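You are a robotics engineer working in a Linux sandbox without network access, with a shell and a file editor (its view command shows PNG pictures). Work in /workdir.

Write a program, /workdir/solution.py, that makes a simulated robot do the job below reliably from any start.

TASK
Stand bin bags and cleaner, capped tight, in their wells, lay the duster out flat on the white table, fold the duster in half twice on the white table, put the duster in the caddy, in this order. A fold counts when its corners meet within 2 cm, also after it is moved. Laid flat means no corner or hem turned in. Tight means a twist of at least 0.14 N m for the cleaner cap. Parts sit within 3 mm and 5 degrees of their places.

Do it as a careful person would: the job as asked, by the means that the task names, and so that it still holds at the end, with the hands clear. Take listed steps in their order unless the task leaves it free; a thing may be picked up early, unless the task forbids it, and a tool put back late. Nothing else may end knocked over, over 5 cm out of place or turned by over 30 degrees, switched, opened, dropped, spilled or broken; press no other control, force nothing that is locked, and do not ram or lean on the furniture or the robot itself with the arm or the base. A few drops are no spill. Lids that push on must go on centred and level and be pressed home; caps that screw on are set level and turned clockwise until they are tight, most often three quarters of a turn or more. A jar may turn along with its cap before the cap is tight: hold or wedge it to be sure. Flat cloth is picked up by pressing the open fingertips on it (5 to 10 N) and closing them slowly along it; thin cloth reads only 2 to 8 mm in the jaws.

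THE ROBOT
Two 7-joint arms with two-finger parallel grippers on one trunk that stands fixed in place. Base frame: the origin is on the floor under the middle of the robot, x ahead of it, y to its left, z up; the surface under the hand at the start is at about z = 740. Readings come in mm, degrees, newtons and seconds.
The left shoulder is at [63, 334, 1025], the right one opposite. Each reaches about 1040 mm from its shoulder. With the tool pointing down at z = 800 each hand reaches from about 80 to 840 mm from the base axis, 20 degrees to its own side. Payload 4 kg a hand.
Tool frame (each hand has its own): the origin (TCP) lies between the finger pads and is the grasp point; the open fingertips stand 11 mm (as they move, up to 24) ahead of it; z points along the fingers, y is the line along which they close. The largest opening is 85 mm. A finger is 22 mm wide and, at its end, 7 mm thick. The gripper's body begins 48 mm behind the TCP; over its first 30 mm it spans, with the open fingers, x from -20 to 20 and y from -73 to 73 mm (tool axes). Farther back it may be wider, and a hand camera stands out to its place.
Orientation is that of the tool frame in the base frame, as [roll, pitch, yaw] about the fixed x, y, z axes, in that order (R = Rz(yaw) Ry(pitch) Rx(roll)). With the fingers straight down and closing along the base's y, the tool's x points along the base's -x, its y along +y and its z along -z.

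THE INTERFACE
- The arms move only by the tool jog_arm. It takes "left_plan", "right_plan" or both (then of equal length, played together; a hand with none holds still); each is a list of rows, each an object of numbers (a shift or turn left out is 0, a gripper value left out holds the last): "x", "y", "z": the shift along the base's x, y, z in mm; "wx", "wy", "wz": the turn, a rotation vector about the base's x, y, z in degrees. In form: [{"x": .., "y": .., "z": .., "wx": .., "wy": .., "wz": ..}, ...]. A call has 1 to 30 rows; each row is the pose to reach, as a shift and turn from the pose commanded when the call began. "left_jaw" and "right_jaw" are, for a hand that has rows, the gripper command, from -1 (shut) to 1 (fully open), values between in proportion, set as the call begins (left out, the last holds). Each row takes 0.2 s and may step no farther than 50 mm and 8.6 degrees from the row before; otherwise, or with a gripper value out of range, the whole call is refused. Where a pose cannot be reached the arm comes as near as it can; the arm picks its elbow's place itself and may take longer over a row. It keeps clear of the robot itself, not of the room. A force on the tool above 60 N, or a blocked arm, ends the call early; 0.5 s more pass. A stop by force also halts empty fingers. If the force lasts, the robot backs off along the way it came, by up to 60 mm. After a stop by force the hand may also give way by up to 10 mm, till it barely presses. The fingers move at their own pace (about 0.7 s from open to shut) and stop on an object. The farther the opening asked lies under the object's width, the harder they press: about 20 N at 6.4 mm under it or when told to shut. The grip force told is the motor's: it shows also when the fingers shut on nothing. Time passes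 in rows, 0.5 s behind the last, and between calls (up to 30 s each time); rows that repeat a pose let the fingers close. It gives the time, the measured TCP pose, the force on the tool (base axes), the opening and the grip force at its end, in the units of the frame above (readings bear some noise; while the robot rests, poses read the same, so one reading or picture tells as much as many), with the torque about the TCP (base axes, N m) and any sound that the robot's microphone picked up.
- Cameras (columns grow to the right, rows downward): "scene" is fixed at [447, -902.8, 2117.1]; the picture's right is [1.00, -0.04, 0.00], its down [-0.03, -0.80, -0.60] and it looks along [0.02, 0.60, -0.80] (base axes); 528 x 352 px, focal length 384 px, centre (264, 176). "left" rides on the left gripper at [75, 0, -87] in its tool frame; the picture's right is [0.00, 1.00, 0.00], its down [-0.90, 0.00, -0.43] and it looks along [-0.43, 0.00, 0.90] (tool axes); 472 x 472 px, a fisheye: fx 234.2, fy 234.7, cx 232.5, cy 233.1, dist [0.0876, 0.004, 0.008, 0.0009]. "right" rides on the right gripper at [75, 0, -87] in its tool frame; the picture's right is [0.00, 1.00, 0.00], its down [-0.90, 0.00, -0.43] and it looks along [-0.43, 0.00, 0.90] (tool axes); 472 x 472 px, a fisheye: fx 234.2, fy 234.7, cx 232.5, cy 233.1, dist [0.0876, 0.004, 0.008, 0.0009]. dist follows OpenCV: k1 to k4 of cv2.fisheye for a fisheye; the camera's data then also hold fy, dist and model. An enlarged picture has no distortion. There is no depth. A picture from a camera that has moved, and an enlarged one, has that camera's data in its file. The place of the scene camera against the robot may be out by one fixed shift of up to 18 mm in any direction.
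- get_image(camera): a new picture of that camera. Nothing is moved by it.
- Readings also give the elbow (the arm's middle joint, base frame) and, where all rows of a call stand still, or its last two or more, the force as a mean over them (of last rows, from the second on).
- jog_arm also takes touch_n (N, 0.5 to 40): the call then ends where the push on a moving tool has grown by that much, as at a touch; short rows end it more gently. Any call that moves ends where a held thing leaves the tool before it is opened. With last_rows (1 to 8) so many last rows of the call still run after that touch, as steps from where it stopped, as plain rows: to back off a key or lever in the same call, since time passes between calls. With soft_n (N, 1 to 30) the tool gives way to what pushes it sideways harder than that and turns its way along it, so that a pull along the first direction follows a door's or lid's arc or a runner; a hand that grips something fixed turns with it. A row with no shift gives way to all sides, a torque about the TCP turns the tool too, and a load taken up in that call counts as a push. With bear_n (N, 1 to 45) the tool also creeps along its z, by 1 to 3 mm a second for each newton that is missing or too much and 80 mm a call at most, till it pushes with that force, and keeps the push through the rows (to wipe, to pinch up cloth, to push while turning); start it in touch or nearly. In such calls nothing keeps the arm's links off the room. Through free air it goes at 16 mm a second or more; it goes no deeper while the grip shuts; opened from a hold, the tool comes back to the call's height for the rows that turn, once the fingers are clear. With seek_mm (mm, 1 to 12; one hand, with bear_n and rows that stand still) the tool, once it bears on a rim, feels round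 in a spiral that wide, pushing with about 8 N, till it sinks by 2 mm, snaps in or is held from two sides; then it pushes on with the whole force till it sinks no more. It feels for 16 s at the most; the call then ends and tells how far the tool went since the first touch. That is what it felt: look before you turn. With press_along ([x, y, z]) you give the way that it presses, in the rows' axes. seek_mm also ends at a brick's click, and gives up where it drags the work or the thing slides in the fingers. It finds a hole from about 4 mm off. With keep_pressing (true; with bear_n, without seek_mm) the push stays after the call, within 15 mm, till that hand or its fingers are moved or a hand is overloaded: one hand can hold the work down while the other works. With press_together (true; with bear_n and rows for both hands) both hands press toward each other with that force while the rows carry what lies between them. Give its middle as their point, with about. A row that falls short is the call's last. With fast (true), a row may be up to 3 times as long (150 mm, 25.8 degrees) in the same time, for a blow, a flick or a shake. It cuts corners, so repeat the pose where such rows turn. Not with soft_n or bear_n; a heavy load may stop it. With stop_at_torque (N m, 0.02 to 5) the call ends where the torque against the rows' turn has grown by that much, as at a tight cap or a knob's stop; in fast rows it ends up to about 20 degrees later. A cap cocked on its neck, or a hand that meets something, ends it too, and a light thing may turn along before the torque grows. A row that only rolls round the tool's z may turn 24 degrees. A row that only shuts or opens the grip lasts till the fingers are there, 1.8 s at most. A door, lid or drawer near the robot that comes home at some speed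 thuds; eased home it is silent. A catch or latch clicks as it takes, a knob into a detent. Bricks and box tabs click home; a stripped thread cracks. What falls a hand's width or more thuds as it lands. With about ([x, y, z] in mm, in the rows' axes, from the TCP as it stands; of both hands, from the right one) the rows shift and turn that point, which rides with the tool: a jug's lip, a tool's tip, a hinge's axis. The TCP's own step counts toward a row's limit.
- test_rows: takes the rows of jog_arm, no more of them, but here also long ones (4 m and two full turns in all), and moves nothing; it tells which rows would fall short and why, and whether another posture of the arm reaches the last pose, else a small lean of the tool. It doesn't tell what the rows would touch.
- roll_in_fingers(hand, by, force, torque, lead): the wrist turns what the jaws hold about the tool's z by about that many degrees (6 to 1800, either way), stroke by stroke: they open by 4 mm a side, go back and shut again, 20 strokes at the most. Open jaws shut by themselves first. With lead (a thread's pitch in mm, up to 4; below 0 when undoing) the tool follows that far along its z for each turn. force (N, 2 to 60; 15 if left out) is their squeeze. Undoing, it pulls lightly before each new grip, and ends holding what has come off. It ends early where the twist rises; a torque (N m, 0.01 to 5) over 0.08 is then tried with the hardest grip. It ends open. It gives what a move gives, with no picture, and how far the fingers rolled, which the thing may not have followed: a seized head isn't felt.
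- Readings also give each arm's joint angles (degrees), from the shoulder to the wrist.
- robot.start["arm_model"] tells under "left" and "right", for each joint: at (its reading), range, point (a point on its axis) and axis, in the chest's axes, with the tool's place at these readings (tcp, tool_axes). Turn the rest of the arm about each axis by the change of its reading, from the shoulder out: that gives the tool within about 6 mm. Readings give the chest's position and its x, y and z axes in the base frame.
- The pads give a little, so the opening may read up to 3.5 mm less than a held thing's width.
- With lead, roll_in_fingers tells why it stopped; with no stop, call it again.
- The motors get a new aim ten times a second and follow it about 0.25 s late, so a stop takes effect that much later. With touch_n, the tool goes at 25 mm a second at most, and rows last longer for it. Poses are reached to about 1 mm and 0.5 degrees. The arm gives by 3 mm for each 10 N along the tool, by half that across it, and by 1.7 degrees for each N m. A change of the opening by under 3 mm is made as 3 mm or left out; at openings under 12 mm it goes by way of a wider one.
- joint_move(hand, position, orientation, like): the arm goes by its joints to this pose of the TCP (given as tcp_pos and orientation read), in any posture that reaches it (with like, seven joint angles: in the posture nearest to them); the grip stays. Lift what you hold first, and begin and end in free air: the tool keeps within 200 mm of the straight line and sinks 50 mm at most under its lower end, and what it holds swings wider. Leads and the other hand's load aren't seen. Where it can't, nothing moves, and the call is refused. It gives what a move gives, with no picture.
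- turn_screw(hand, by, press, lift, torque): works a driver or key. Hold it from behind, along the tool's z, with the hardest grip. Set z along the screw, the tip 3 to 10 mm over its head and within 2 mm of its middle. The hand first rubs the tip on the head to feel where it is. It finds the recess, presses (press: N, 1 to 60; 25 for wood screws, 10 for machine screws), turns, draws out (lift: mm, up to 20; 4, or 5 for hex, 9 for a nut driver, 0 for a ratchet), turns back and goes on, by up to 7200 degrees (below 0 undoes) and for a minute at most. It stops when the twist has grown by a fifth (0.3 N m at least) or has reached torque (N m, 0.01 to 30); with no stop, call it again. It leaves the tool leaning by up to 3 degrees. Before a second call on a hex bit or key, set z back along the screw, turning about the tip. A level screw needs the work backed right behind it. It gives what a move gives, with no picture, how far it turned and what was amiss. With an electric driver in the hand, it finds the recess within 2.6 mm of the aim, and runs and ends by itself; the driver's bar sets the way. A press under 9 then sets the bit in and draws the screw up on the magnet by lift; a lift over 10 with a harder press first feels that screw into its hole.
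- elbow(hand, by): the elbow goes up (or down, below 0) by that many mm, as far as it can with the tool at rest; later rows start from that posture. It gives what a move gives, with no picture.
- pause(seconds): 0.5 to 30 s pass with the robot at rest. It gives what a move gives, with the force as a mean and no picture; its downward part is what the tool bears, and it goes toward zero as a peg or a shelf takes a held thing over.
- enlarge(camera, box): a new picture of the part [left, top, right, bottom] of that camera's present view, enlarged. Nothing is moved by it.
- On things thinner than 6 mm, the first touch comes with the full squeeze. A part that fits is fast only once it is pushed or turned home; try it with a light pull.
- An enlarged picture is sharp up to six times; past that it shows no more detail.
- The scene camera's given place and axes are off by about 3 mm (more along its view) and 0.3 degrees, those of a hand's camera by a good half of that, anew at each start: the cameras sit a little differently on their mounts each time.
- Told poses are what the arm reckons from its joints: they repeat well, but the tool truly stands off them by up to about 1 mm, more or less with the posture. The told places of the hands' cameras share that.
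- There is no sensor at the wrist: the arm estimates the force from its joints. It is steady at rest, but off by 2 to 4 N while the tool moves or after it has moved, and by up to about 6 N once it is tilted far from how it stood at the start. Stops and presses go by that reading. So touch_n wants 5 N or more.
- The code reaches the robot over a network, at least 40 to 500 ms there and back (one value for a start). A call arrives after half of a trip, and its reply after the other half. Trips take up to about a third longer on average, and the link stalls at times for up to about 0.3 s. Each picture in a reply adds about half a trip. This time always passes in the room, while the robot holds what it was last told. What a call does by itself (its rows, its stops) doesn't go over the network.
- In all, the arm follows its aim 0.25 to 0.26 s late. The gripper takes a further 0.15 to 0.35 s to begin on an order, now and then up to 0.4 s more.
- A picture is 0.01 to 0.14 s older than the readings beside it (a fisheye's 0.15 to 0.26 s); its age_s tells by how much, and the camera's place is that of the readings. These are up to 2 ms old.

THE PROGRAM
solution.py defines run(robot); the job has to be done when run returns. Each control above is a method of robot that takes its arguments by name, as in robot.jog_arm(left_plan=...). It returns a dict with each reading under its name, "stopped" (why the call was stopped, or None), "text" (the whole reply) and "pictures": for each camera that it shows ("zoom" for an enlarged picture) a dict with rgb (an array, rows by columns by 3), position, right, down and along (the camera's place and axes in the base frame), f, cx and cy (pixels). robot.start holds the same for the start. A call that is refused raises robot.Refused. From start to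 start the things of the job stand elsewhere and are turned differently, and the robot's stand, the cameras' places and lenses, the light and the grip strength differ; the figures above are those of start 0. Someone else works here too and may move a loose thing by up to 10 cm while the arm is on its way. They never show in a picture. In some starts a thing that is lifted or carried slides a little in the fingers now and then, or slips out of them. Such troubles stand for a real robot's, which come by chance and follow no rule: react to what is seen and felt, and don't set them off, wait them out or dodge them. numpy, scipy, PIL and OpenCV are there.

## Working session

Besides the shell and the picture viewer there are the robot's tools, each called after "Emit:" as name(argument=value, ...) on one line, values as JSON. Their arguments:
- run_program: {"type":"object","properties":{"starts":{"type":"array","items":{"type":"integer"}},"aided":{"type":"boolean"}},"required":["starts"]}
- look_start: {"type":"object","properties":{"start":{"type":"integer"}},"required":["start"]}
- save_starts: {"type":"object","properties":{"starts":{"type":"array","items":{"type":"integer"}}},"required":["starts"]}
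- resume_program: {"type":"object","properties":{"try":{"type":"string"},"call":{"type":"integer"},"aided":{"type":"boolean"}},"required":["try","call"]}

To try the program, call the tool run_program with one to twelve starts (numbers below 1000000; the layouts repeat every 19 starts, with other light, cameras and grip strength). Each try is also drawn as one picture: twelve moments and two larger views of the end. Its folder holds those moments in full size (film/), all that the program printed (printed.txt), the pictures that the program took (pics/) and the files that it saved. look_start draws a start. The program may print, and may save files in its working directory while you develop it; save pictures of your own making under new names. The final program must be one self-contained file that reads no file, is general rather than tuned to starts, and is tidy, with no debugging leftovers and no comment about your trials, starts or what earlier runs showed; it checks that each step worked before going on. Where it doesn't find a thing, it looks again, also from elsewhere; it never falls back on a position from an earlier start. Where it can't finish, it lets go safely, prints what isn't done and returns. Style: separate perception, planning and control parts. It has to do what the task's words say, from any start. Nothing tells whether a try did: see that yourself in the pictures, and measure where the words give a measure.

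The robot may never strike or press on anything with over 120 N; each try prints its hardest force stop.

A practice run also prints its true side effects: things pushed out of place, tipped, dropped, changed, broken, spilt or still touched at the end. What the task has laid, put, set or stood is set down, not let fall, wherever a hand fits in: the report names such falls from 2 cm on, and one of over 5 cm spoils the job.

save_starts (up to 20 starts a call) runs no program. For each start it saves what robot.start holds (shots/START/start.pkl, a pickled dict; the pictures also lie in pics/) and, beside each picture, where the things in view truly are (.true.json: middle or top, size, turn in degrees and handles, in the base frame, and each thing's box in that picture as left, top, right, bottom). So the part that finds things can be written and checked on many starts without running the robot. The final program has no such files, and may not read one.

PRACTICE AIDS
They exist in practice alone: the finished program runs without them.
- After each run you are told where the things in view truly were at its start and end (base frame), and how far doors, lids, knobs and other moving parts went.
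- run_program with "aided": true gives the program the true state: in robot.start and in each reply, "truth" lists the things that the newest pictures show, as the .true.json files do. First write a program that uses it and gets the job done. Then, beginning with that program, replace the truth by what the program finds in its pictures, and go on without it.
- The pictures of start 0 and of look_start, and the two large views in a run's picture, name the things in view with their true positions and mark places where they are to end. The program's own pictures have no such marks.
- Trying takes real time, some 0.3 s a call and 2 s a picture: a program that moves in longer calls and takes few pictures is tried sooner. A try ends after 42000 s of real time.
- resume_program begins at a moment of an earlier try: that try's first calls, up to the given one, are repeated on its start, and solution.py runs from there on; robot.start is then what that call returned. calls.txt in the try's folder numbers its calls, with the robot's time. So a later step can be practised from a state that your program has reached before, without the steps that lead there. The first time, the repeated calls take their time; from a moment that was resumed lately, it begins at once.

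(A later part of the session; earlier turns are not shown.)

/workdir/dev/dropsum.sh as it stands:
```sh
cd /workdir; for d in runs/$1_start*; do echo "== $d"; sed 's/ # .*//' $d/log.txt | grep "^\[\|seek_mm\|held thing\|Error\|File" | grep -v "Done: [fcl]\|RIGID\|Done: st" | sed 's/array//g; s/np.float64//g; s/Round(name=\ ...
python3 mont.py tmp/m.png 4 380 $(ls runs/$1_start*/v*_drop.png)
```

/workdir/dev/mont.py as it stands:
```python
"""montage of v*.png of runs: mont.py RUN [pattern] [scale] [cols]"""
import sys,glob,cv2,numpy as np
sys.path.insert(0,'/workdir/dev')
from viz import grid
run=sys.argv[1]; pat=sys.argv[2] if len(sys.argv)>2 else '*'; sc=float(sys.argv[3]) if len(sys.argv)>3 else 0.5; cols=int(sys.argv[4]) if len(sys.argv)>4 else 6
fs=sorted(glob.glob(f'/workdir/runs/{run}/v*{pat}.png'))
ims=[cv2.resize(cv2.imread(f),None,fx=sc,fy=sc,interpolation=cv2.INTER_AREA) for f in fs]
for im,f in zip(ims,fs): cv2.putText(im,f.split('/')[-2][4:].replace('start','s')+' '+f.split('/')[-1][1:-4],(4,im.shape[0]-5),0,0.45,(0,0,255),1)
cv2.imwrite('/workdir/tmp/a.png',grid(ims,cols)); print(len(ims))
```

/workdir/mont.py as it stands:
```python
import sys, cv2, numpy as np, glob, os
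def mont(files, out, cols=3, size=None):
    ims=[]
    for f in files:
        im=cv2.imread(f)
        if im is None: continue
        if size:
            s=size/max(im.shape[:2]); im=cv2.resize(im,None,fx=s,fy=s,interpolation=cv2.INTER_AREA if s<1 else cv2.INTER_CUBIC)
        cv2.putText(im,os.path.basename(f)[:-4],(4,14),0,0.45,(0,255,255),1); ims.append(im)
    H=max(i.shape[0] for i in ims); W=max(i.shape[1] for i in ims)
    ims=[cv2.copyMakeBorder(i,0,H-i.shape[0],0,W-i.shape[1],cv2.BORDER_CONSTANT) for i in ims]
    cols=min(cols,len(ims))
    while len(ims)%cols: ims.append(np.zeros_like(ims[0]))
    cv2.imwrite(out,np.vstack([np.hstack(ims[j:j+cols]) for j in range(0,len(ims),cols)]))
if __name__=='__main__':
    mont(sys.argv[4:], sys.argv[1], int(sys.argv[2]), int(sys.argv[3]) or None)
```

Emit:
run_program(starts=[309,310,1800,1801,1802,1803,1804,1805,1806,1808,1809,1810], aided=true)

```text
start 309: the program ran to its end; ended at 326 s after 204 calls; force stops 0; side effects: none; picture: runs/112_start309/film.png
truly, at the start (base frame, mm): cleaner bottle middle [438.0, -538.0, 810.0], turned -85.0 degrees; bin bag roll middle [459.0, -315.0, 800.0], turned -133.0 degrees; cleaner cap middle [410.0, -117.0, 750.0], turned -6.0 degrees; duster middle [590.0, 292.0, 761.0], its own corners [[483.0, 233.0, 760.0], [598.0, 205.0, 748.0], [610.0, 256.0, 786.0], [594.0, 445.0, 743.0]], 31% lying open; white table top [640.0, -60.0, 740.0], turned -90.0 degrees; caddy top [620.0, -330.0, 744.0], turned -90.0 degrees; caddy middle [620.0, -370.0, 762.0], turned -90.0 degrees
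truly, at the end (base frame, mm): cleaner bottle middle [670.0, -482.0, 814.0], turned 169.0 degrees; bin bag roll middle [565.0, -482.0, 804.0], turned 138.0 degrees; cleaner cap middle [670.0, -482.0, 881.0], turned -60.0 degrees; duster middle [590.0, 292.0, 761.0], its own corners [[483.0, 233.0, 760.0], [598.0, 205.0, 748.0], [610.0, 256.0, 786.0], [594.0, 445.0, 743.0]], 31% lying open; white table top [640.0, -60.0, 740.0], turned -90.0 degrees; caddy top [620.0, -330.0, 744.0], turned -90.0 degrees; caddy middle [620.0, -370.0, 762.0], turned -90.0 degrees

start 310: the program ran to its end; ended at 479 s after 294 calls; force stops 0; side effects: none; picture: runs/112_start310/film.png
truly, at the start (base frame, mm): cleaner bottle middle [465.0, -279.0, 810.0], turned -141.0 degrees; bin bag roll middle [503.0, -60.0, 800.0], turned 11.0 degrees; cleaner cap middle [614.0, -504.0, 750.0], turned 117.0 degrees; duster middle [602.0, 275.0, 761.0], its own corners [[485.0, 328.0, 746.0], [567.0, 188.0, 746.0], [575.0, 216.0, 805.0], [674.0, 410.0, 745.0]], 32% lying open; white table top [690.0, 40.0, 740.0], turned -90.0 degrees; caddy top [670.0, -230.0, 744.0], turned -90.0 degrees; caddy middle [670.0, -270.0, 762.0], turned -90.0 degrees
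truly, at the end (base frame, mm): cleaner bottle middle [720.0, -382.0, 814.0], turned 104.0 degrees; bin bag roll middle [615.0, -383.0, 804.0], turned -110.0 degrees; cleaner cap middle [720.0, -382.0, 881.0], turned 134.0 degrees; duster middle [602.0, 275.0, 761.0], its own corners [[485.0, 328.0, 746.0], [567.0, 188.0, 746.0], [575.0, 216.0, 805.0], [674.0, 410.0, 745.0]], 32% lying open; white table top [690.0, 40.0, 740.0], turned -90.0 degrees; caddy top [670.0, -230.0, 744.0], turned -90.0 degrees; caddy middle [670.0, -270.0, 762.0], turned -90.0 degrees

start 1800: the program ran to its end; ended at 553 s after 325 calls; force stops 0; side effects: none; picture: runs/112_start1800/film.png
truly, at the start (base frame, mm): cleaner bottle middle [392.0, -382.0, 810.0], turned 66.0 degrees; bin bag roll middle [424.0, -174.0, 800.0], turned -152.0 degrees; cleaner cap middle [428.0, -498.0, 750.0], turned -146.0 degrees; duster middle [524.0, 255.0, 761.0], its own corners [[417.0, 196.0, 764.0], [533.0, 168.0, 749.0], [546.0, 228.0, 775.0], [534.0, 406.0, 743.0]], 32% lying open; white table top [640.0, -10.0, 740.0], turned -90.0 degrees; caddy top [620.0, -280.0, 744.0], turned -90.0 degrees; caddy middle [620.0, -320.0, 762.0], turned -90.0 degrees
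truly, at the end (base frame, mm): cleaner bottle middle [671.0, -432.0, 814.0], turned -17.0 degrees; bin bag roll middle [566.0, -431.0, 804.0], turned 88.0 degrees; cleaner cap middle [671.0, -432.0, 881.0], turned -130.0 degrees; duster middle [524.0, 255.0, 761.0], its own corners [[417.0, 196.0, 764.0], [533.0, 168.0, 749.0], [546.0, 228.0, 775.0], [534.0, 406.0, 743.0]], 32% lying open; white table top [640.0, -10.0, 740.0], turned -90.0 degrees; caddy top [620.0, -280.0, 744.0], turned -90.0 degrees; caddy middle [620.0, -320.0, 762.0], turned -90.0 degrees

start 1801: the program ran to its end; ended at 436 s after 251 calls; force stops 0; side effects: none; picture: runs/112_start1801/film.png
truly, at the start (base frame, mm): cleaner bottle middle [534.0, -470.0, 810.0], turned 79.0 degrees; bin bag roll middle [508.0, -242.0, 800.0], turned 61.0 degrees; cleaner cap middle [518.0, -24.0, 750.0], turned -141.0 degrees; duster middle [636.0, 405.0, 761.0], its own corners [[525.0, 452.0, 751.0], [625.0, 305.0, 745.0], [634.0, 338.0, 803.0], [678.0, 548.0, 743.0]], 32% lying open; white table top [690.0, 40.0, 740.0], turned -90.0 degrees; caddy top [670.0, -230.0, 744.0], turned -90.0 degrees; caddy middle [670.0, -270.0, 762.0], turned -90.0 degrees
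truly, at the end (base frame, mm): cleaner bottle middle [721.0, -382.0, 814.0], turned -43.0 degrees; bin bag roll middle [616.0, -382.0, 804.0], turned -44.0 degrees; cleaner cap middle [721.0, -382.0, 881.0], turned -31.0 degrees; duster middle [636.0, 405.0, 761.0], its own corners [[525.0, 452.0, 751.0], [625.0, 305.0, 745.0], [634.0, 338.0, 803.0], [678.0, 548.0, 743.0]], 32% lying open; white table top [690.0, 40.0, 740.0], turned -90.0 degrees; caddy top [670.0, -230.0, 744.0], turned -90.0 degrees; caddy middle [670.0, -270.0, 762.0], turned -90.0 degrees

start 1802: the program ran to its end; ended at 178 s after 121 calls; force stops 0; side effects: bag roll on the floor; picture: runs/112_start1802/film.png
truly, at the start (base frame, mm): cleaner bottle middle [455.0, -404.0, 810.0], turned 114.0 degrees; bin bag roll middle [440.0, -482.0, 800.0], turned -100.0 degrees; cleaner cap middle [469.0, -298.0, 750.0], turned 47.0 degrees; duster middle [671.0, 268.0, 761.0], its own corners [[555.0, 311.0, 751.0], [660.0, 168.0, 745.0], [661.0, 194.0, 791.0], [730.0, 407.0, 743.0]], 32% lying open; white table top [690.0, -10.0, 740.0], turned -90.0 degrees; caddy top [670.0, -280.0, 744.0], turned -90.0 degrees; caddy middle [670.0, -320.0, 762.0], turned -90.0 degrees
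truly, at the end (base frame, mm): cleaner bottle middle [455.0, -404.0, 810.0], turned 114.0 degrees; cleaner cap middle [469.0, -298.0, 750.0], turned 47.0 degrees; duster middle [671.0, 268.0, 761.0], its own corners [[555.0, 311.0, 751.0], [660.0, 168.0, 745.0], [661.0, 194.0, 791.0], [730.0, 407.0, 743.0]], 32% lying open; white table top [690.0, -10.0, 740.0], turned -90.0 degrees; caddy top [670.0, -280.0, 744.0], turned -90.0 degrees; caddy middle [670.0, -320.0, 762.0], turned -90.0 degrees

start 1803: the program ran to its end; ended at 509 s after 262 calls; force stops 0; side effects: cleaner cap on the floor; picture: runs/112_start1803/film.png
truly, at the start (base frame, mm): cleaner bottle middle [335.0, -302.0, 810.0], turned 12.0 degrees; bin bag roll middle [339.0, -447.0, 800.0], turned 56.0 degrees; cleaner cap middle [339.0, -373.0, 750.0], turned -52.0 degrees; duster middle [461.0, 337.0, 761.0], its own corners [[360.0, 269.0, 757.0], [476.0, 253.0, 748.0], [480.0, 304.0, 792.0], [456.0, 489.0, 743.0]], 31% lying open; white table top [540.0, 40.0, 740.0], turned -90.0 degrees; caddy top [520.0, -230.0, 744.0], turned -90.0 degrees; caddy middle [520.0, -270.0, 762.0], turned -90.0 degrees
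truly, at the end (base frame, mm): cleaner bottle middle [388.0, -59.0, 810.0], turned -44.0 degrees; bin bag roll middle [465.0, -382.0, 804.0], turned -145.0 degrees; cleaner cap middle [-142.0, -316.0, 11.0], turned 159.0 degrees; duster middle [461.0, 337.0, 761.0], its own corners [[360.0, 269.0, 757.0], [476.0, 253.0, 748.0], [480.0, 304.0, 792.0], [456.0, 489.0, 743.0]], 31% lying open; white table top [540.0, 40.0, 740.0], turned -90.0 degrees; caddy top [520.0, -230.0, 744.0], turned -90.0 degrees; caddy middle [520.0, -270.0, 762.0], turned -90.0 degrees; order thirteen bag middle [660.0, -700.0, 868.0], turned -87.0 degrees; rag middle [470.0, -729.0, 752.0], its own corners [[425.0, -664.0, 743.0], [420.0, -675.0, 749.0], [398.0, -680.0, 743.0], [412.0, -669.0, 758.0]], 31% lying open

start 1804: the program ran to its end; ended at 715 s after 381 calls; force stops 0; side effects: none; picture: runs/112_start1804/film.png
truly, at the start (base frame, mm): cleaner bottle middle [392.0, -294.0, 810.0], turned 120.0 degrees; bin bag roll middle [402.0, -70.0, 800.0], turned -179.0 degrees; cleaner cap middle [363.0, -468.0, 750.0], turned -158.0 degrees; duster middle [605.0, 330.0, 758.0], its own corners [[485.0, 289.0, 763.0], [594.0, 242.0, 748.0], [757.0, 300.0, 753.0], [633.0, 481.0, 743.0]], 39% lying open; white table top [590.0, 40.0, 740.0], turned -90.0 degrees; caddy top [570.0, -230.0, 744.0], turned -90.0 degrees; caddy middle [570.0, -270.0, 762.0], turned -90.0 degrees
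truly, at the end (base frame, mm): cleaner bottle middle [620.0, -382.0, 814.0], turned -156.0 degrees; bin bag roll middle [516.0, -382.0, 804.0], turned 61.0 degrees; cleaner cap middle [620.0, -382.0, 881.0], turned -150.0 degrees; duster middle [605.0, 330.0, 758.0], its own corners [[485.0, 289.0, 763.0], [594.0, 242.0, 748.0], [757.0, 300.0, 753.0], [633.0, 481.0, 743.0]], 39% lying open; white table top [590.0, 40.0, 740.0], turned -90.0 degrees; caddy top [570.0, -230.0, 744.0], turned -90.0 degrees; caddy middle [570.0, -270.0, 762.0], turned -90.0 degrees

start 1805: the program ran to its end; ended at 326 s after 173 calls; force stops 0; side effects: none; picture: runs/112_start1805/film.png
truly, at the start (base frame, mm): cleaner bottle middle [416.0, -391.0, 810.0], turned 164.0 degrees; bin bag roll middle [462.0, -20.0, 800.0], turned -177.0 degrees; cleaner cap middle [428.0, -115.0, 750.0], turned 123.0 degrees; duster middle [631.0, 436.0, 761.0], its own corners [[515.0, 394.0, 761.0], [624.0, 346.0, 748.0], [640.0, 396.0, 794.0], [670.0, 582.0, 743.0]], 31% lying open; white table top [640.0, 90.0, 740.0], turned -90.0 degrees; caddy top [620.0, -180.0, 744.0], turned -90.0 degrees; caddy middle [620.0, -220.0, 762.0], turned -90.0 degrees
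truly, at the end (base frame, mm): cleaner bottle middle [477.0, 20.0, 810.0], turned 164.0 degrees; bin bag roll middle [566.0, -332.0, 804.0], turned 49.0 degrees; cleaner cap middle [570.0, -255.0, 754.0], turned -175.0 degrees; duster middle [631.0, 436.0, 761.0], its own corners [[515.0, 394.0, 761.0], [624.0, 346.0, 748.0], [640.0, 396.0, 794.0], [670.0, 582.0, 743.0]], 31% lying open; white table top [640.0, 90.0, 740.0], turned -90.0 degrees; caddy top [620.0, -180.0, 744.0], turned -90.0 degrees; caddy middle [620.0, -220.0, 762.0], turned -90.0 degrees; rag middle [570.0, -679.0, 752.0], its own corners [[525.0, -614.0, 743.0], [520.0, -625.0, 749.0], [498.0, -630.0, 743.0], [512.0, -619.0, 758.0]], 31% lying open

start 1806: the program ran to its end; ended at 428 s after 258 calls; force stops 0; side effects: none; picture: runs/112_start1806/film.png
truly, at the start (base frame, mm): cleaner bottle middle [336.0, -506.0, 810.0], turned 162.0 degrees; bin bag roll middle [316.0, -121.0, 800.0], turned 118.0 degrees; cleaner cap middle [328.0, -226.0, 750.0], turned -66.0 degrees; duster middle [457.0, 269.0, 761.0], its own corners [[342.0, 227.0, 769.0], [453.0, 182.0, 748.0], [472.0, 230.0, 788.0], [485.0, 421.0, 743.0]], 31% lying open; white table top [540.0, -60.0, 740.0], turned -90.0 degrees; caddy top [520.0, -330.0, 744.0], turned -90.0 degrees; caddy middle [520.0, -370.0, 762.0], turned -90.0 degrees
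truly, at the end (base frame, mm): cleaner bottle middle [570.0, -482.0, 814.0], turned 33.0 degrees; bin bag roll middle [465.0, -482.0, 804.0], turned -17.0 degrees; cleaner cap middle [570.0, -482.0, 881.0], turned 161.0 degrees; duster middle [457.0, 269.0, 761.0], its own corners [[342.0, 227.0, 769.0], [453.0, 182.0, 748.0], [472.0, 230.0, 788.0], [485.0, 421.0, 743.0]], 31% lying open; white table top [540.0, -60.0, 740.0], turned -90.0 degrees; caddy top [520.0, -330.0, 744.0], turned -90.0 degrees; caddy middle [520.0, -370.0, 762.0], turned -90.0 degrees

start 1808: the program ran to its end; ended at 553 s after 279 calls; force stops 0; side effects: bag roll on the floor; picture: runs/112_start1808/film.png
truly, at the start (base frame, mm): cleaner bottle middle [306.0, -490.0, 810.0], turned -30.0 degrees; bin bag roll middle [300.0, -104.0, 800.0], turned 133.0 degrees; cleaner cap middle [272.0, -233.0, 750.0], turned 137.0 degrees; duster middle [369.0, 335.0, 761.0], its own corners [[269.0, 266.0, 758.0], [385.0, 249.0, 749.0], [390.0, 304.0, 790.0], [366.0, 487.0, 743.0]], 32% lying open; white table top [490.0, 40.0, 740.0], turned -90.0 degrees; caddy top [470.0, -230.0, 744.0], turned -90.0 degrees; caddy middle [470.0, -270.0, 762.0], turned -90.0 degrees
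truly, at the end (base frame, mm): cleaner bottle middle [401.0, -29.0, 810.0], turned -30.0 degrees; bin bag roll middle [102.0, -467.0, 18.0], turned -17.0 degrees; cleaner cap middle [278.0, -196.0, 750.0], turned 137.0 degrees; duster middle [369.0, 335.0, 761.0], its own corners [[269.0, 266.0, 758.0], [385.0, 249.0, 749.0], [390.0, 304.0, 790.0], [366.0, 487.0, 743.0]], 32% lying open; white table top [490.0, 40.0, 740.0], turned -90.0 degrees; caddy top [470.0, -230.0, 744.0], turned -90.0 degrees; caddy middle [470.0, -270.0, 762.0], turned -90.0 degrees; order thirteen bag middle [610.0, -700.0, 868.0], turned -87.0 degrees; rag middle [420.0, -729.0, 752.0], its own corners [[375.0, -664.0, 743.0], [370.0, -675.0, 749.0], [348.0, -680.0, 743.0], [362.0, -669.0, 758.0]], 31% lying open

start 1809: the program ran to its end; ended at 238 s after 133 calls; force stops 0; side effects: none; picture: runs/112_start1809/film.png
truly, at the start (base frame, mm): cleaner bottle middle [441.0, -301.0, 810.0], turned -83.0 degrees; bin bag roll middle [455.0, -72.0, 800.0], turned -163.0 degrees; cleaner cap middle [479.0, -210.0, 750.0], turned 174.0 degrees; duster middle [691.0, 376.0, 760.0], its own corners [[586.0, 439.0, 751.0], [661.0, 276.0, 745.0], [685.0, 309.0, 791.0], [766.0, 504.0, 743.0]], 33% lying open; white table top [690.0, 40.0, 740.0], turned -90.0 degrees; caddy top [670.0, -230.0, 744.0], turned -90.0 degrees; caddy middle [670.0, -270.0, 762.0], turned -90.0 degrees
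truly, at the end (base frame, mm): cleaner bottle middle [441.0, -301.0, 810.0], turned -83.0 degrees; bin bag roll middle [430.0, -134.0, 758.0], turned 69.0 degrees; cleaner cap middle [479.0, -210.0, 750.0], turned 174.0 degrees; duster middle [691.0, 376.0, 760.0], its own corners [[586.0, 439.0, 751.0], [661.0, 276.0, 745.0], [685.0, 309.0, 791.0], [766.0, 504.0, 743.0]], 33% lying open; white table top [690.0, 40.0, 740.0], turned -90.0 degrees; caddy top [670.0, -230.0, 744.0], turned -90.0 degrees; caddy middle [670.0, -270.0, 762.0], turned -90.0 degrees

start 1810: the program ran to its end; ended at 394 s after 227 calls; force stops 0; side effects: none; picture: runs/112_start1810/film.png
truly, at the start (base frame, mm): cleaner bottle middle [438.0, -538.0, 810.0], turned -85.0 degrees; bin bag roll middle [459.0, -315.0, 800.0], turned -133.0 degrees; cleaner cap middle [410.0, -117.0, 750.0], turned -6.0 degrees; duster middle [590.0, 292.0, 761.0], its own corners [[483.0, 233.0, 760.0], [598.0, 205.0, 748.0], [610.0, 256.0, 786.0], [594.0, 445.0, 743.0]], 31% lying open; white table top [640.0, -60.0, 740.0], turned -90.0 degrees; caddy top [620.0, -330.0, 744.0], turned -90.0 degrees; caddy middle [620.0, -370.0, 762.0], turned -90.0 degrees
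truly, at the end (base frame, mm): cleaner bottle middle [670.0, -483.0, 814.0], turned 168.0 degrees; bin bag roll middle [566.0, -482.0, 804.0], turned 137.0 degrees; cleaner cap middle [670.0, -483.0, 881.0], turned -61.0 degrees; duster middle [590.0, 292.0, 761.0], its own corners [[483.0, 233.0, 760.0], [598.0, 205.0, 748.0], [610.0, 256.0, 786.0], [594.0, 445.0, 743.0]], 31% lying open; white table top [640.0, -60.0, 740.0], turned -90.0 degrees; caddy top [620.0, -330.0, 744.0], turned -90.0 degrees; caddy middle [620.0, -370.0, 762.0], turned -90.0 degrees
```

```bash
cd /workdir; sh dev/dropsum.sh 112 | grep -v "look area"
```

```text
== runs/112_start1800
[72 t=124 r=111] place_bottle [477. -79. 880.]
[86 t=153 r=135] DROP cap at [ 482. -166.  916.]
[89 t=156 r=137] Trouble: the cleaner cap is not between the fingers.
[106 t=174 r=155] RIMS cleaner bottle [477. -79. 880.] [-1.3  0.2  0. ] 0.67
[118 t=195 r=171] place_bottle [479. -35. 880.]
[128 t=216 r=188] RIMS cleaner bottle [479. -35. 880.] [-0.1  0.6  0. ] 0.6
[132 t=226 r=200] RIMS cleaner bottle [479. -34. 880.] [-0. -0.  0.] 0.57
[139 t=237 r=210] RIMS cleaner bottle [479. -34. 880.] [-0.1 -0.6  0. ] 0.48
[141 t=240 r=214] RIMS cleaner bottle [479. -34. 880.] [-0.4 -0.1  0. ] 0.54
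    c148 t=265.6 jog_arm bear_n=10 seek_mm=6 |r n=2 p=[473.5,-36.6,898.3] !! right hand out of reach, approached as far as the arm can: row 2 (row 2: joint 1 at its end (
[243 t=438 r=432] Trouble: the fingers met something on their way round the capped cleaner.
[251 t=449 r=438] Trouble: the fingers met something on their way round the capped cleaner.
[259 t=460 r=444] Trouble: the fingers met something on their way round the capped cleaner.
[267 t=470 r=451] Trouble: the fingers met something on their way round the capped cleaner.
[275 t=481 r=458] Trouble: the fingers met something on their way round the capped cleaner.
[286 t=496 r=469] RIMS large well [ 674. -432.  785.] [0. 0. 0.] 0.0
[321 t=546 r=514] Done: see that bin bags and cleaner still stand in their wells.
== runs/112_start1801
[72 t=129 r=115] place_bottle [656.  10. 880.]
[87 t=160 r=139] DROP capup at [678. -63. 826.]
[90 t=162 r=142] Trouble: the cleaner cap is not between the fingers.
[107 t=182 r=160] RIMS cleaner bottle [656.  10. 880.] [-0.2 -0.9  0. ] 0.76
[119 t=204 r=178] place_bottle [525. -30. 880.]
[131 t=227 r=196] RIMS cleaner bottle [525. -30. 880.] [-0.6  0.4  0. ] 0.61
[135 t=239 r=208] RIMS cleaner bottle [525. -30. 880.] [0.1 0.1 0. ] 0.58
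[142 t=249 r=219] RIMS cleaner bottle [525. -30. 880.] [ 0.3 -0.5  0. ] 0.57
[247 t=428 r=409] Done: see that bin bags and cleaner still stand in their wells.
== runs/112_start1802
[46 t=78 r=68] DROP roll at [ 432. -474.  888.]
[49 t=79 r=70] Trouble: the bin bag roll is not between the fingers.
[64 t=94 r=90] RIMS bin bag roll [435. -37. 860.] [-16.1   4.6   0. ] 0.0
[66 t=96 r=92] RIMS bin bag roll [435. -37. 860.] [-19.7   3.3   0. ] 0.0
[68 t=99 r=94] RIMS bin bag roll [483. -13. 860.] [  0.1 -22.7   0. ] 0.0
[70 t=101 r=97] RIMS bin bag roll [483. -13. 860.] [ -7.  -12.8   0. ] 0.19
[84 t=122 r=121] RIMS bin bag roll [435. -37. 860.] [-17.6   1.7   0. ] 0.0
[86 t=125 r=123] RIMS bin bag roll [435. -37. 860.] [-19.1   3.2   0. ] 0.0
[88 t=127 r=125] RIMS bin bag roll [483. -13. 860.] [ -0.8 -22.7   0. ] 0.0
[90 t=130 r=127] RIMS bin bag roll [483. -13. 860.] [ -7.8 -12.7   0. ] 0.19
[92 t=133 r=129] RIMS bin bag roll [ 696. -154.  860.] [-13.8  14.5   0. ] 0.0
[94 t=135 r=132] RIMS bin bag roll [ 696. -154.  860.] [ 7.1 -9.8  0. ] 0.0
[108 t=156 r=157] RIMS bin bag roll [435. -37. 860.] [-16.5   4.7   0. ] 0.0
[110 t=159 r=160] RIMS bin bag roll [435. -37. 860.] [-19.    4.3   0. ] 0.0
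[112 t=161 r=162] RIMS bin bag roll [483. -13. 860.] [ 0.  22.2  0. ] 0.0
[114 t=164 r=164] RIMS bin bag roll [483. -13. 860.] [ -8.3 -12.9   0. ] 0.21
[116 t=166 r=166] RIMS bin bag roll [ 402. -121.  860.] [-21.  -1.   0.] 0.23
[118 t=169 r=168] RIMS bin bag roll [ 402. -121.  860.] [-16.9   0.4   0. ] 0.19
[118 t=169 r=173] Trouble: the bin bag roll was not found on the table.
[119 t=175 r=176] Stopped, since the bin bag roll was not found on the table. Not done: stand the bin bags in their well; cap the cleaner tight; stand the cleaner in its 
== runs/112_start1803
    c50 t=104.1 jog_arm bear_n=10 seek_mm=6 |r n=2 p=[465.8,-388.8,877.7] !! the right tool went since the first touch: [-0.2, -5.0, -3.1]
[52 t=107 r=102] Trouble: the bin bag roll did not go down into the small well.
[63 t=124 r=121] RIMS bin bag roll [ 466. -499.  860.] [ -6.5 -17.4   0. ] 0.0
[65 t=127 r=124] RIMS bin bag roll [ 466. -499.  860.] [ -5.2 -19.    0. ] 0.0
[79 t=145 r=141] RIMS bin bag roll [ 466. -489.  860.] [ -6.7 -23.8   0. ] 0.0
[81 t=148 r=144] RIMS bin bag roll [ 466. -489.  860.] [ -6.7 -23.8   0. ] 0.0
[83 t=153 r=147] RIMS bin bag roll [328.  36. 860.] [-19.4 -12.3   0. ] 0.2
[85 t=156 r=150] RIMS bin bag roll [328.  36. 860.] [ -5.7 -12.8   0. ] 0.18
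[87 t=160 r=153] RIMS bin bag roll [ 451. -459.  860.] [-18.4  10.8   0. ] 0.0
[89 t=163 r=155] RIMS bin bag roll [ 451. -459.  860.] [-5.4 10.7  0. ] 0.0
[91 t=171 r=165] sees_lying ('bin bag roll', ([ 466., -486.,  758.]), True, (([ 466., -484.,  758.]), ([ 0.01745241, -0.9998477 ,  0.        ])))
[101 t=202 r=188] sees_lying ('bin bag roll', ([420.,  29., 758.]), True, (([420.,  21., 758.]), ([ 0.01745241, -0.9998477 ,  0.        ])))
    c143 t=292.9 jog_arm  |r n=11 p=[355.4,-371.5,888.1] !! stopped in row 5 (right hand): the held thing left the tool; the commanded pose is now the measured one
[144 t=295 r=257] place_bottle RAISED the cleaner bottle is not between the fingers
[144 t=295 r=257] Trouble: the cleaner bottle is not between the fingers.
[159 t=315 r=276] sees_lying ('cleaner bottle', ([ 376., -372.,  765.]), True, (([ 372.875, -380.875,  765.   ]), ([-0.12186934,  0.99254615,  0.        ])))
[169 t=344 r=296] sees_lying ('cleaner bottle', ([ 330., -330.,  765.]), True, (([ 324.5  , -330.125,  765.   ]), ([-0.01745241,  0.9998477 ,  0.        ])))
[194 t=413 r=342] place_bottle RAISED the cleaner bottle has slid in the fingers
[194 t=413 r=342] Trouble: the cleaner bottle has slid in the fingers.
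[203 t=425 r=352] place_bottle [400. -28. 880.]
[205 t=428 r=355] RIMS cleaner cap [ 339. -372.  761.] [-24.8  -2.6   0. ] 0.0
[207 t=432 r=357] RIMS cleaner cap [ 339. -372.  761.] [-20.3   4.5   0. ] 0.0
[221 t=450 r=375] sees_lying ('cleaner cap', ([400., -54., 757.]), False, None)
[223 t=452 r=377] sees_lying ('cleaner cap', ([400., -54., 757.]), False, None)
[237 t=473 r=397] sees_lying ('cleaner cap', ([394., -42., 757.]), False, None)
[239 t=475 r=399] sees_lying ('cleaner cap', ([394., -42., 757.]), False, None)
[241 t=477 r=401] sees_lying ('cleaner cap', ([394., -36., 757.]), False, None)
[255 t=498 r=420] sees_lying ('cleaner cap', ([394., -54., 757.]), False, None)
[257 t=500 r=422] sees_lying ('cleaner cap', ([394., -54., 757.]), False, None)
[259 t=502 r=424] sees_lying ('cleaner cap', ([394., -54., 757.]), False, None)
[259 t=502 r=424] Trouble: the cleaner cap was not found on the table.
[260 t=504 r=425] Stopped, since the cleaner cap was not found on the table. Not done: cap the cleaner tight; stand the cleaner in its well; lay the duster out, fold it t
== runs/112_start1804
    c65 t=124.5 jog_arm  |r n=12 p=[416.6,-90.7,860.5] !! stopped in row 9 (right hand): the held thing left the tool; the commanded pose is now the measured one
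[66 t=126 r=115] place_bottle RAISED the cleaner bottle is not between the fingers
[66 t=126 r=115] Trouble: the cleaner bottle is not between the fingers.
[81 t=148 r=134] RIMS cleaner bottle [ 361. -464.  880.] [ 1.1 -3.2  0. ] 0.0
[83 t=151 r=136] RIMS cleaner bottle [ 361. -464.  880.] [ 1.9 -3.   0. ] 0.0
[85 t=155 r=140] RIMS cleaner bottle [337. -53. 880.] [-12.7   6.4   0. ] 0.0
[87 t=158 r=142] RIMS cleaner bottle [337. -53. 880.] [ 4.8 -4.4  0. ] 0.0
[89 t=164 r=149] sees_lying ('cleaner bottle', ([334., -50., 765.]), True, (([339.625, -55.375, 765.   ]), ([-0.98768834,  0.15643447,  0.        ])))
[99 t=197 r=172] sees_lying ('cleaner bottle', ([378.,  28., 765.]), True, (([372.71428571,  26.85714286, 765.        ]), ([0., 1., 0.])))
[115 t=246 r=207] RIMS cleaner bottle [373.  49. 880.] [-1.2  0.8  0. ] 0.49
[117 t=249 r=209] RIMS cleaner bottle [373.  49. 880.] [-1.3  0.8  0. ] 0.53
[131 t=274 r=227] place_bottle [423. -32. 880.]
    c142 t=297.5 jog_arm  |r n=23 p=[402.3,-201.3,828.4] !! stopped in row 14 (right hand): the held thing left the tool; the commanded pose is now the measured one
[143 t=299 r=245] Trouble: the cleaner cap is not between the fingers.
[160 t=322 r=263] place_bottle [423. -32. 880.]
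    c171 t=343.2 jog_arm  |r n=19 p=[407.0,-221.5,803.3] !! stopped in row 5 (right hand): the held thing left the tool; the commanded pose is now the measured one
[172 t=345 r=278] Trouble: the cleaner cap is not between the fingers.
[189 t=368 r=296] place_bottle [423. -32. 880.]
[199 t=388 r=308] Trouble: the fingers did not close on the cleaner cap.
[200 t=390 r=309] place_bottle [423. -32. 880.]
[202 t=393 r=311] RIMS cleaner cap [ 412. -250.  761.] [ -4.  -19.5   0. ] 0.0
[204 t=396 r=313] RIMS cleaner cap [ 412. -250.  761.] [-17.9 -17.2   0. ] 0.0
[228 t=435 r=344] RIMS cleaner bottle [423. -32. 880.] [0.1 0.2 0. ] 0.59
[232 t=447 r=356] RIMS cleaner bottle [424. -31. 880.] [0.  0.4 0. ] 0.57
[239 t=458 r=367] RIMS cleaner bottle [424. -31. 880.] [-0.1 -0.1  0. ] 0.49
[241 t=461 r=371] RIMS cleaner bottle [424. -31. 880.] [-0.3  0.3  0. ] 0.53
[314 t=620 r=539] DROP tray at [ 624. -308.  930.]
[317 t=622 r=541] Trouble: the capped cleaner is not between the fingers.
[377 t=706 r=614] Done: see that bin bags and cleaner still stand in their wells.
== runs/112_start1805
[72 t=140 r=119] place_bottle [477.  20. 880.]
[87 t=168 r=140] DROP captray at [ 571. -255.  836.]
[90 t=171 r=142] Trouble: the cleaner cap is not between the fingers.
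[105 t=192 r=161] place_bottle [477.  20. 880.]
[112 t=207 r=171] Trouble: the fingers met something on their way round the cleaner cap.
[113 t=209 r=173] place_bottle [477.  20. 880.]
[122 t=226 r=185] Trouble: the fingers met something on their way round the cleaner cap.
[123 t=228 r=187] place_bottle [477.  20. 880.]
[132 t=245 r=198] Trouble: the fingers met something on their way round the cleaner cap.
[133 t=247 r=200] place_bottle [477.  20. 880.]
[140 t=262 r=211] Trouble: the fingers met something on their way round the cleaner cap.
[141 t=264 r=213] place_bottle [477.  20. 880.]
[150 t=282 r=224] Trouble: the fingers met something on their way round the cleaner cap.
[151 t=284 r=226] place_bottle [477.  20. 880.]
[160 t=301 r=238] Trouble: the fingers met something on their way round the cleaner cap.
[161 t=303 r=240] place_bottle [477.  20. 880.]
[170 t=320 r=251] Trouble: the fingers met something on their way round the cleaner cap.
[171 t=322 r=253] Stopped, since the fingers met something on their way round the cleaner cap. Not done: cap the cleaner tight; stand the cleaner in its well; lay the dus
== runs/112_start1806
[72 t=123 r=110] place_bottle [ 410. -112.  880.]
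[85 t=149 r=130] DROP cap at [ 363. -182.  916.]
[88 t=151 r=132] Trouble: the cleaner cap is not between the fingers.
[103 t=167 r=148] RIMS cleaner cap [ 534. -196.  761.] [-5.5 -0.9  0. ] 0.81
[107 t=172 r=151] RIMS cleaner bottle [ 410. -112.  880.] [ 1.  -0.4  0. ] 0.67
[121 t=193 r=168] place_bottle [ 401. -132.  880.]
[123 t=195 r=170] RIMS cleaner cap [ 529. -197.  761.] [-0.1 -0.1  0. ] 0.82
[133 t=216 r=186] RIMS cleaner bottle [ 401. -132.  880.] [0.2 0.1 0. ] 0.62
[137 t=227 r=199] RIMS cleaner bottle [ 401. -132.  880.] [0.3 0.4 0. ] 0.63
[144 t=237 r=210] RIMS cleaner bottle [ 401. -131.  880.] [ 0.2 -0.4  0. ] 0.58
[254 t=422 r=400] Done: see that bin bags and cleaner still stand in their wells.
== runs/112_start1808
[46 t=89 r=79] DROP roll at [ 226. -419.  888.]
[49 t=92 r=82] Trouble: the bin bag roll is not between the fingers.
[64 t=112 r=102] RIMS bin bag roll [ 232. -416.  860.] [15.8 -5.   0. ] 0.26
[66 t=115 r=104] RIMS bin bag roll [ 232. -416.  860.] [16.1 -4.6  0. ] 0.25
[68 t=120 r=110] RIMS bin bag roll [283.  28. 860.] [ -0.2 -23.7   0. ] 0.0
[70 t=123 r=113] RIMS bin bag roll [283.  28. 860.] [-11.5 -16.4   0. ] 0.0
[72 t=132 r=124] sees_lying ('bin bag roll', ([ 292., -410.,  758.]), True, (([ 286. , -412.5,  758. ]), ([0.99862953, 0.05233596, 0.        ])))
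[88 t=163 r=148] place_bottle [400. -29. 880.]
[91 t=172 r=154] sees_lying ('bin bag roll', ([ 286., -412.,  758.]), True, (([ 287., -412.,  758.]), ([0.99862953, 0.05233596, 0.        ])))
[101 t=198 r=173] sees_lying ('bin bag roll', ([ 276., -270.,  758.]), True, (([ 272.        , -275.41666667,  758.        ]), ([0.0348995 , 0.99939083, 0.        ])))
[112 t=233 r=197] RIMS bin bag roll [ 273. -244.  860.] [ 6.5 23.   0. ] 0.0
[114 t=236 r=200] RIMS bin bag roll [ 273. -244.  860.] [ 7.8 23.3  0. ] 0.0
[128 t=254 r=217] RIMS bin bag roll [ 232. -317.  860.] [-15.   10.1   0. ] 0.0
[130 t=257 r=219] RIMS bin bag roll [ 232. -317.  860.] [-16.6   1.7   0. ] 0.0
[132 t=260 r=222] RIMS bin bag roll [ 292. -308.  860.] [-24.7   2.9   0. ] 0.2
[134 t=263 r=224] RIMS bin bag roll [ 292. -308.  860.] [-19.4   1.4   0. ] 0.17
[136 t=266 r=227] RIMS bin bag roll [ 235. -284.  860.] [-17.4 -15.5   0. ] 0.0
[138 t=269 r=229] RIMS bin bag roll [ 235. -284.  860.] [-17.7  -5.5   0. ] 0.0
[140 t=278 r=240] sees_lying ('bin bag roll', ([ 244., -344.,  758.]), True, (([ 245., -339.,  758.]), ([-0.15643447, -0.98768834,  0.        ])))
[150 t=305 r=258] sees_lying ('bin bag roll', ([ 276., -270.,  758.]), True, (([ 270.75, -270.5 ,  758.  ]), ([-0.01745241, -0.9998477 ,  0.        ])))
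[161 t=343 r=284] RIMS bin bag roll [ 270. -302.  860.] [ 5.7 -8.1  0. ] 0.18
[163 t=346 r=287] RIMS bin bag roll [ 270. -302.  860.] [ 6.  -7.8  0. ] 0.17
[177 t=364 r=302] RIMS bin bag roll [ 304. -314.  860.] [-24.1  -1.6   0. ] 0.22
[179 t=367 r=304] RIMS bin bag roll [ 304. -314.  860.] [-23.1   0.4   0. ] 0.18
[181 t=370 r=306] RIMS bin bag roll [ 298. -368.  860.] [-12.4 -11.4   0. ] 0.0
[183 t=374 r=309] RIMS bin bag roll [ 298. -368.  860.] [-19.   -9.6   0. ] 0.0
[185 t=378 r=312] RIMS bin bag roll [274.  34. 860.] [-23.3   8.7   0. ] 0.19
[187 t=381 r=314] RIMS bin bag roll [274.  34. 860.] [ -6.1 -13.1   0. ] 0.0
[189 t=390 r=324] sees_lying ('bin bag roll', ([ 268., -350.,  758.]), True, (([ 270.5, -349.5,  758. ]), ([-0.01745241, -0.9998477 ,  0.        ])))
[199 t=416 r=342] sees_lying ('bin bag roll', ([ 276., -270.,  758.]), False, None)
[199 t=416 r=342] Trouble: the bin bag roll is not where it was laid.
[214 t=435 r=358] RIMS bin bag roll [ 304. -146.  860.] [-13.6 -15.    0. ] 0.0
[216 t=438 r=360] RIMS bin bag roll [ 304. -146.  860.] [21.8 -9.   0. ] 0.0
[218 t=441 r=363] RIMS bin bag roll [274.  34. 860.] [-23.2   8.9   0. ] 0.2
[220 t=445 r=365] RIMS bin bag roll [274.  34. 860.] [ -8.7 -12.7   0. ] 0.18
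[222 t=453 r=375] sees_lying ('bin bag roll', ([ 304., -164.,  758.]), False, None)
[224 t=455 r=377] sees_lying ('bin bag roll', ([ 304., -158.,  758.]), False, None)
[238 t=476 r=395] RIMS bin bag roll [ 490. -104.  860.] [-16.1  14.5   0. ] 0.0
[240 t=478 r=398] RIMS bin bag roll [ 490. -104.  860.] [  5.5 -12.4   0. ] 0.0
[242 t=482 r=400] RIMS bin bag roll [ 304. -146.  860.] [-13.2 -15.6   0. ] 0.0
[244 t=485 r=402] RIMS bin bag roll [ 304. -146.  860.] [16.7 -0.9  0. ] 0.0
[246 t=488 r=405] RIMS bin bag roll [274.  34. 860.] [ -2.4 -23.4   0. ] 0.0
[248 t=491 r=407] RIMS bin bag roll [274.  34. 860.] [ -6.8 -12.2   0. ] 0.0
[250 t=500 r=417] sees_lying ('bin bag roll', ([ 502., -104.,  758.]), False, None)
[252 t=503 r=419] sees_lying ('bin bag roll', ([418.,  58., 758.]), False, None)
[266 t=524 r=438] RIMS bin bag roll [ 490. -104.  860.] [-14.9  14.1   0. ] 0.0
[268 t=528 r=441] RIMS bin bag roll [ 490. -104.  860.] [  6.5 -13.4   0. ] 0.0
[270 t=531 r=443] RIMS bin bag roll [ 304. -146.  860.] [-12.9 -15.    0. ] 0.0
[272 t=534 r=445] RIMS bin bag roll [ 304. -146.  860.] [21.6 -9.6  0. ] 0.0
[274 t=538 r=448] RIMS bin bag roll [274.  34. 860.] [-2.6 22.5  0. ] 0.0
[276 t=541 r=450] RIMS bin bag roll [274.  34. 860.] [ -7.4 -13.5   0. ] 0.0
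[276 t=541 r=455] Trouble: the bin bag roll was not found on the table.
[277 t=547 r=458] Stopped, since the bin bag roll was not found on the table. Not done: stand the bin bags in their well; cap the cleaner tight; stand the cleaner in its 
== runs/112_start1809
    c44 t=85.3 jog_arm  |r n=20 p=[530.2,-185.1,903.4] !! stopped in row 10 (right hand): the held thing left the tool; the commanded pose is now the measured one
[45 t=87 r=72] Trouble: the bin bag roll is not between the fingers.
[60 t=107 r=95] RIMS bin bag roll [ 423. -135.  860.] [-16.3  15.6   0. ] 0.0
[62 t=110 r=98] RIMS bin bag roll [ 423. -135.  860.] [-17.2  16.7   0. ] 0.0
[64 t=113 r=101] RIMS bin bag roll [435.  18. 860.] [-17.1 -11.1   0. ] 0.0
[66 t=116 r=104] RIMS bin bag roll [435.  18. 860.] [-19.2   5.2   0. ] 0.0
[68 t=120 r=106] RIMS bin bag roll [ 495. -144.  860.] [-23.8  -5.3   0. ] 0.26
[70 t=123 r=109] RIMS bin bag roll [ 495. -144.  860.] [-19.  -15.5   0. ] 0.26
[72 t=131 r=119] sees_lying ('bin bag roll', ([ 504., -156.,  758.]), False, None)
[74 t=133 r=121] sees_lying ('bin bag roll', ([ 498., -156.,  758.]), False, None)
[76 t=136 r=123] sees_lying ('bin bag roll', ([ 498., -168.,  758.]), False, None)
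[90 t=158 r=143] RIMS bin bag roll [ 423. -135.  860.] [-16.5  14.7   0. ] 0.0
[92 t=161 r=146] RIMS bin bag roll [ 423. -135.  860.] [-16.9  16.7   0. ] 0.0
[94 t=164 r=148] RIMS bin bag roll [435.  18. 860.] [-16.    4.5   0. ] 0.0
[96 t=167 r=150] RIMS bin bag roll [435.  18. 860.] [-20.    4.2   0. ] 0.0
[98 t=171 r=153] RIMS bin bag roll [ 699. -102.  860.] [-12.4  18.8   0. ] 0.0
[100 t=174 r=155] RIMS bin bag roll [ 699. -102.  860.] [  6.5 -11.2   0. ] 0.0
[114 t=200 r=185] RIMS bin bag roll [ 423. -135.  860.] [ 16.1 -18.6   0. ] 0.0
[116 t=204 r=187] RIMS bin bag roll [ 423. -135.  860.] [-16.6  15.7   0. ] 0.0
[118 t=207 r=190] RIMS bin bag roll [435.  18. 860.] [-16.6   5.6   0. ] 0.0
[120 t=210 r=192] RIMS bin bag roll [435.  18. 860.] [-20.9   6.    0. ] 0.0
[122 t=213 r=195] RIMS bin bag roll [ 699. -102.  860.] [-13.6  17.    0. ] 0.0
[124 t=216 r=197] RIMS bin bag roll [ 699. -102.  860.] [-23.7   4.4   0. ] 0.0
[126 t=225 r=207] sees_lying ('bin bag roll', ([ 486., -150.,  758.]), False, None)
[128 t=227 r=209] sees_lying ('bin bag roll', ([ 486., -162.,  758.]), False, None)
[130 t=230 r=212] sees_lying ('bin bag roll', ([ 432., -132.,  758.]), False, None)
[130 t=230 r=212] Trouble: the bin bag roll was not found on the table.
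[131 t=232 r=213] Stopped, since the bin bag roll was not found on the table. Not done: stand the bin bags in their well; cap the cleaner tight; stand the cleaner in its 
== runs/112_start1810
[72 t=130 r=114] place_bottle [ 555. -130.  880.]
[84 t=152 r=132] RIMS cleaner bottle [ 555. -130.  880.] [-0.2 -0.6  0. ] 0.65
[88 t=163 r=143] RIMS cleaner bottle [ 555. -130.  880.] [0.  0.2 0. ] 0.62
[95 t=173 r=155] RIMS cleaner bottle [ 555. -130.  880.] [ 0.1 -0.7  0. ] 0.59
    c167 t=313.3 jog_arm  |r n=15 p=[584.7,-199.1,955.1] !! stopped in row 5 (right hand): the held thing left the tool; the commanded pose is now the measured one
[168 t=315 r=306] Trouble: the capped cleaner is not between the fingers.
[223 t=386 r=368] Done: see that bin bags and cleaner still stand in their wells.
== runs/112_start309
[83 t=135 r=122] RIMS cleaner bottle [ 557. -131.  880.] [0.3 0.6 0. ] 0.7
[87 t=146 r=132] RIMS cleaner bottle [ 557. -130.  880.] [-0.2  0.1  0. ] 0.68
[94 t=155 r=142] RIMS cleaner bottle [ 557. -130.  880.] [ 0.1 -0.6  0. ] 0.64
[200 t=319 r=317] Done: see that bin bags and cleaner still stand in their wells.
== runs/112_start310
[65 t=113 r=101] Trouble: the cleaner bottle has slid in the fingers.
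    c85 t=146.7 jog_arm  |r n=27 p=[593.2,-417.9,922.9] !! heard: thud | stopped in row 10 (right hand): the held thing left the tool; the commanded pose is now the measu
[86 t=148 r=134] Trouble: the cleaner cap is not between the fingers.
[113 t=189 r=171] RIMS cleaner bottle [525. -30. 880.] [  8.2 -22.5   0. ] 0.36
[115 t=191 r=173] RIMS cleaner bottle [533. -52. 880.] [-7.6 -4.1  0. ] 0.28
    c116 t=194.8 jog_arm  |r n=15 p=[496.5,-474.0,967.6] !! heard: thud | stopped in row 13 (right hand): the held thing left the tool; the commanded pose is now the meas
[117 t=196 r=178] Trouble: the cleaner cap is not between the fingers.
[146 t=225 r=208] RIMS cleaner bottle [511. -62. 880.] [ 1.1 -0.5  0. ] 0.72
[171 t=270 r=243] RIMS cleaner bottle [526. -31. 880.] [0.5 0.1 0. ] 0.62
[175 t=281 r=253] RIMS cleaner bottle [526. -31. 880.] [-0.4  0.3  0. ] 0.57
[182 t=291 r=264] RIMS cleaner bottle [526. -30. 880.] [-0.4 -0.8  0. ] 0.52
[290 t=472 r=460] Done: see that bin bags and cleaner still stand in their wells.
```

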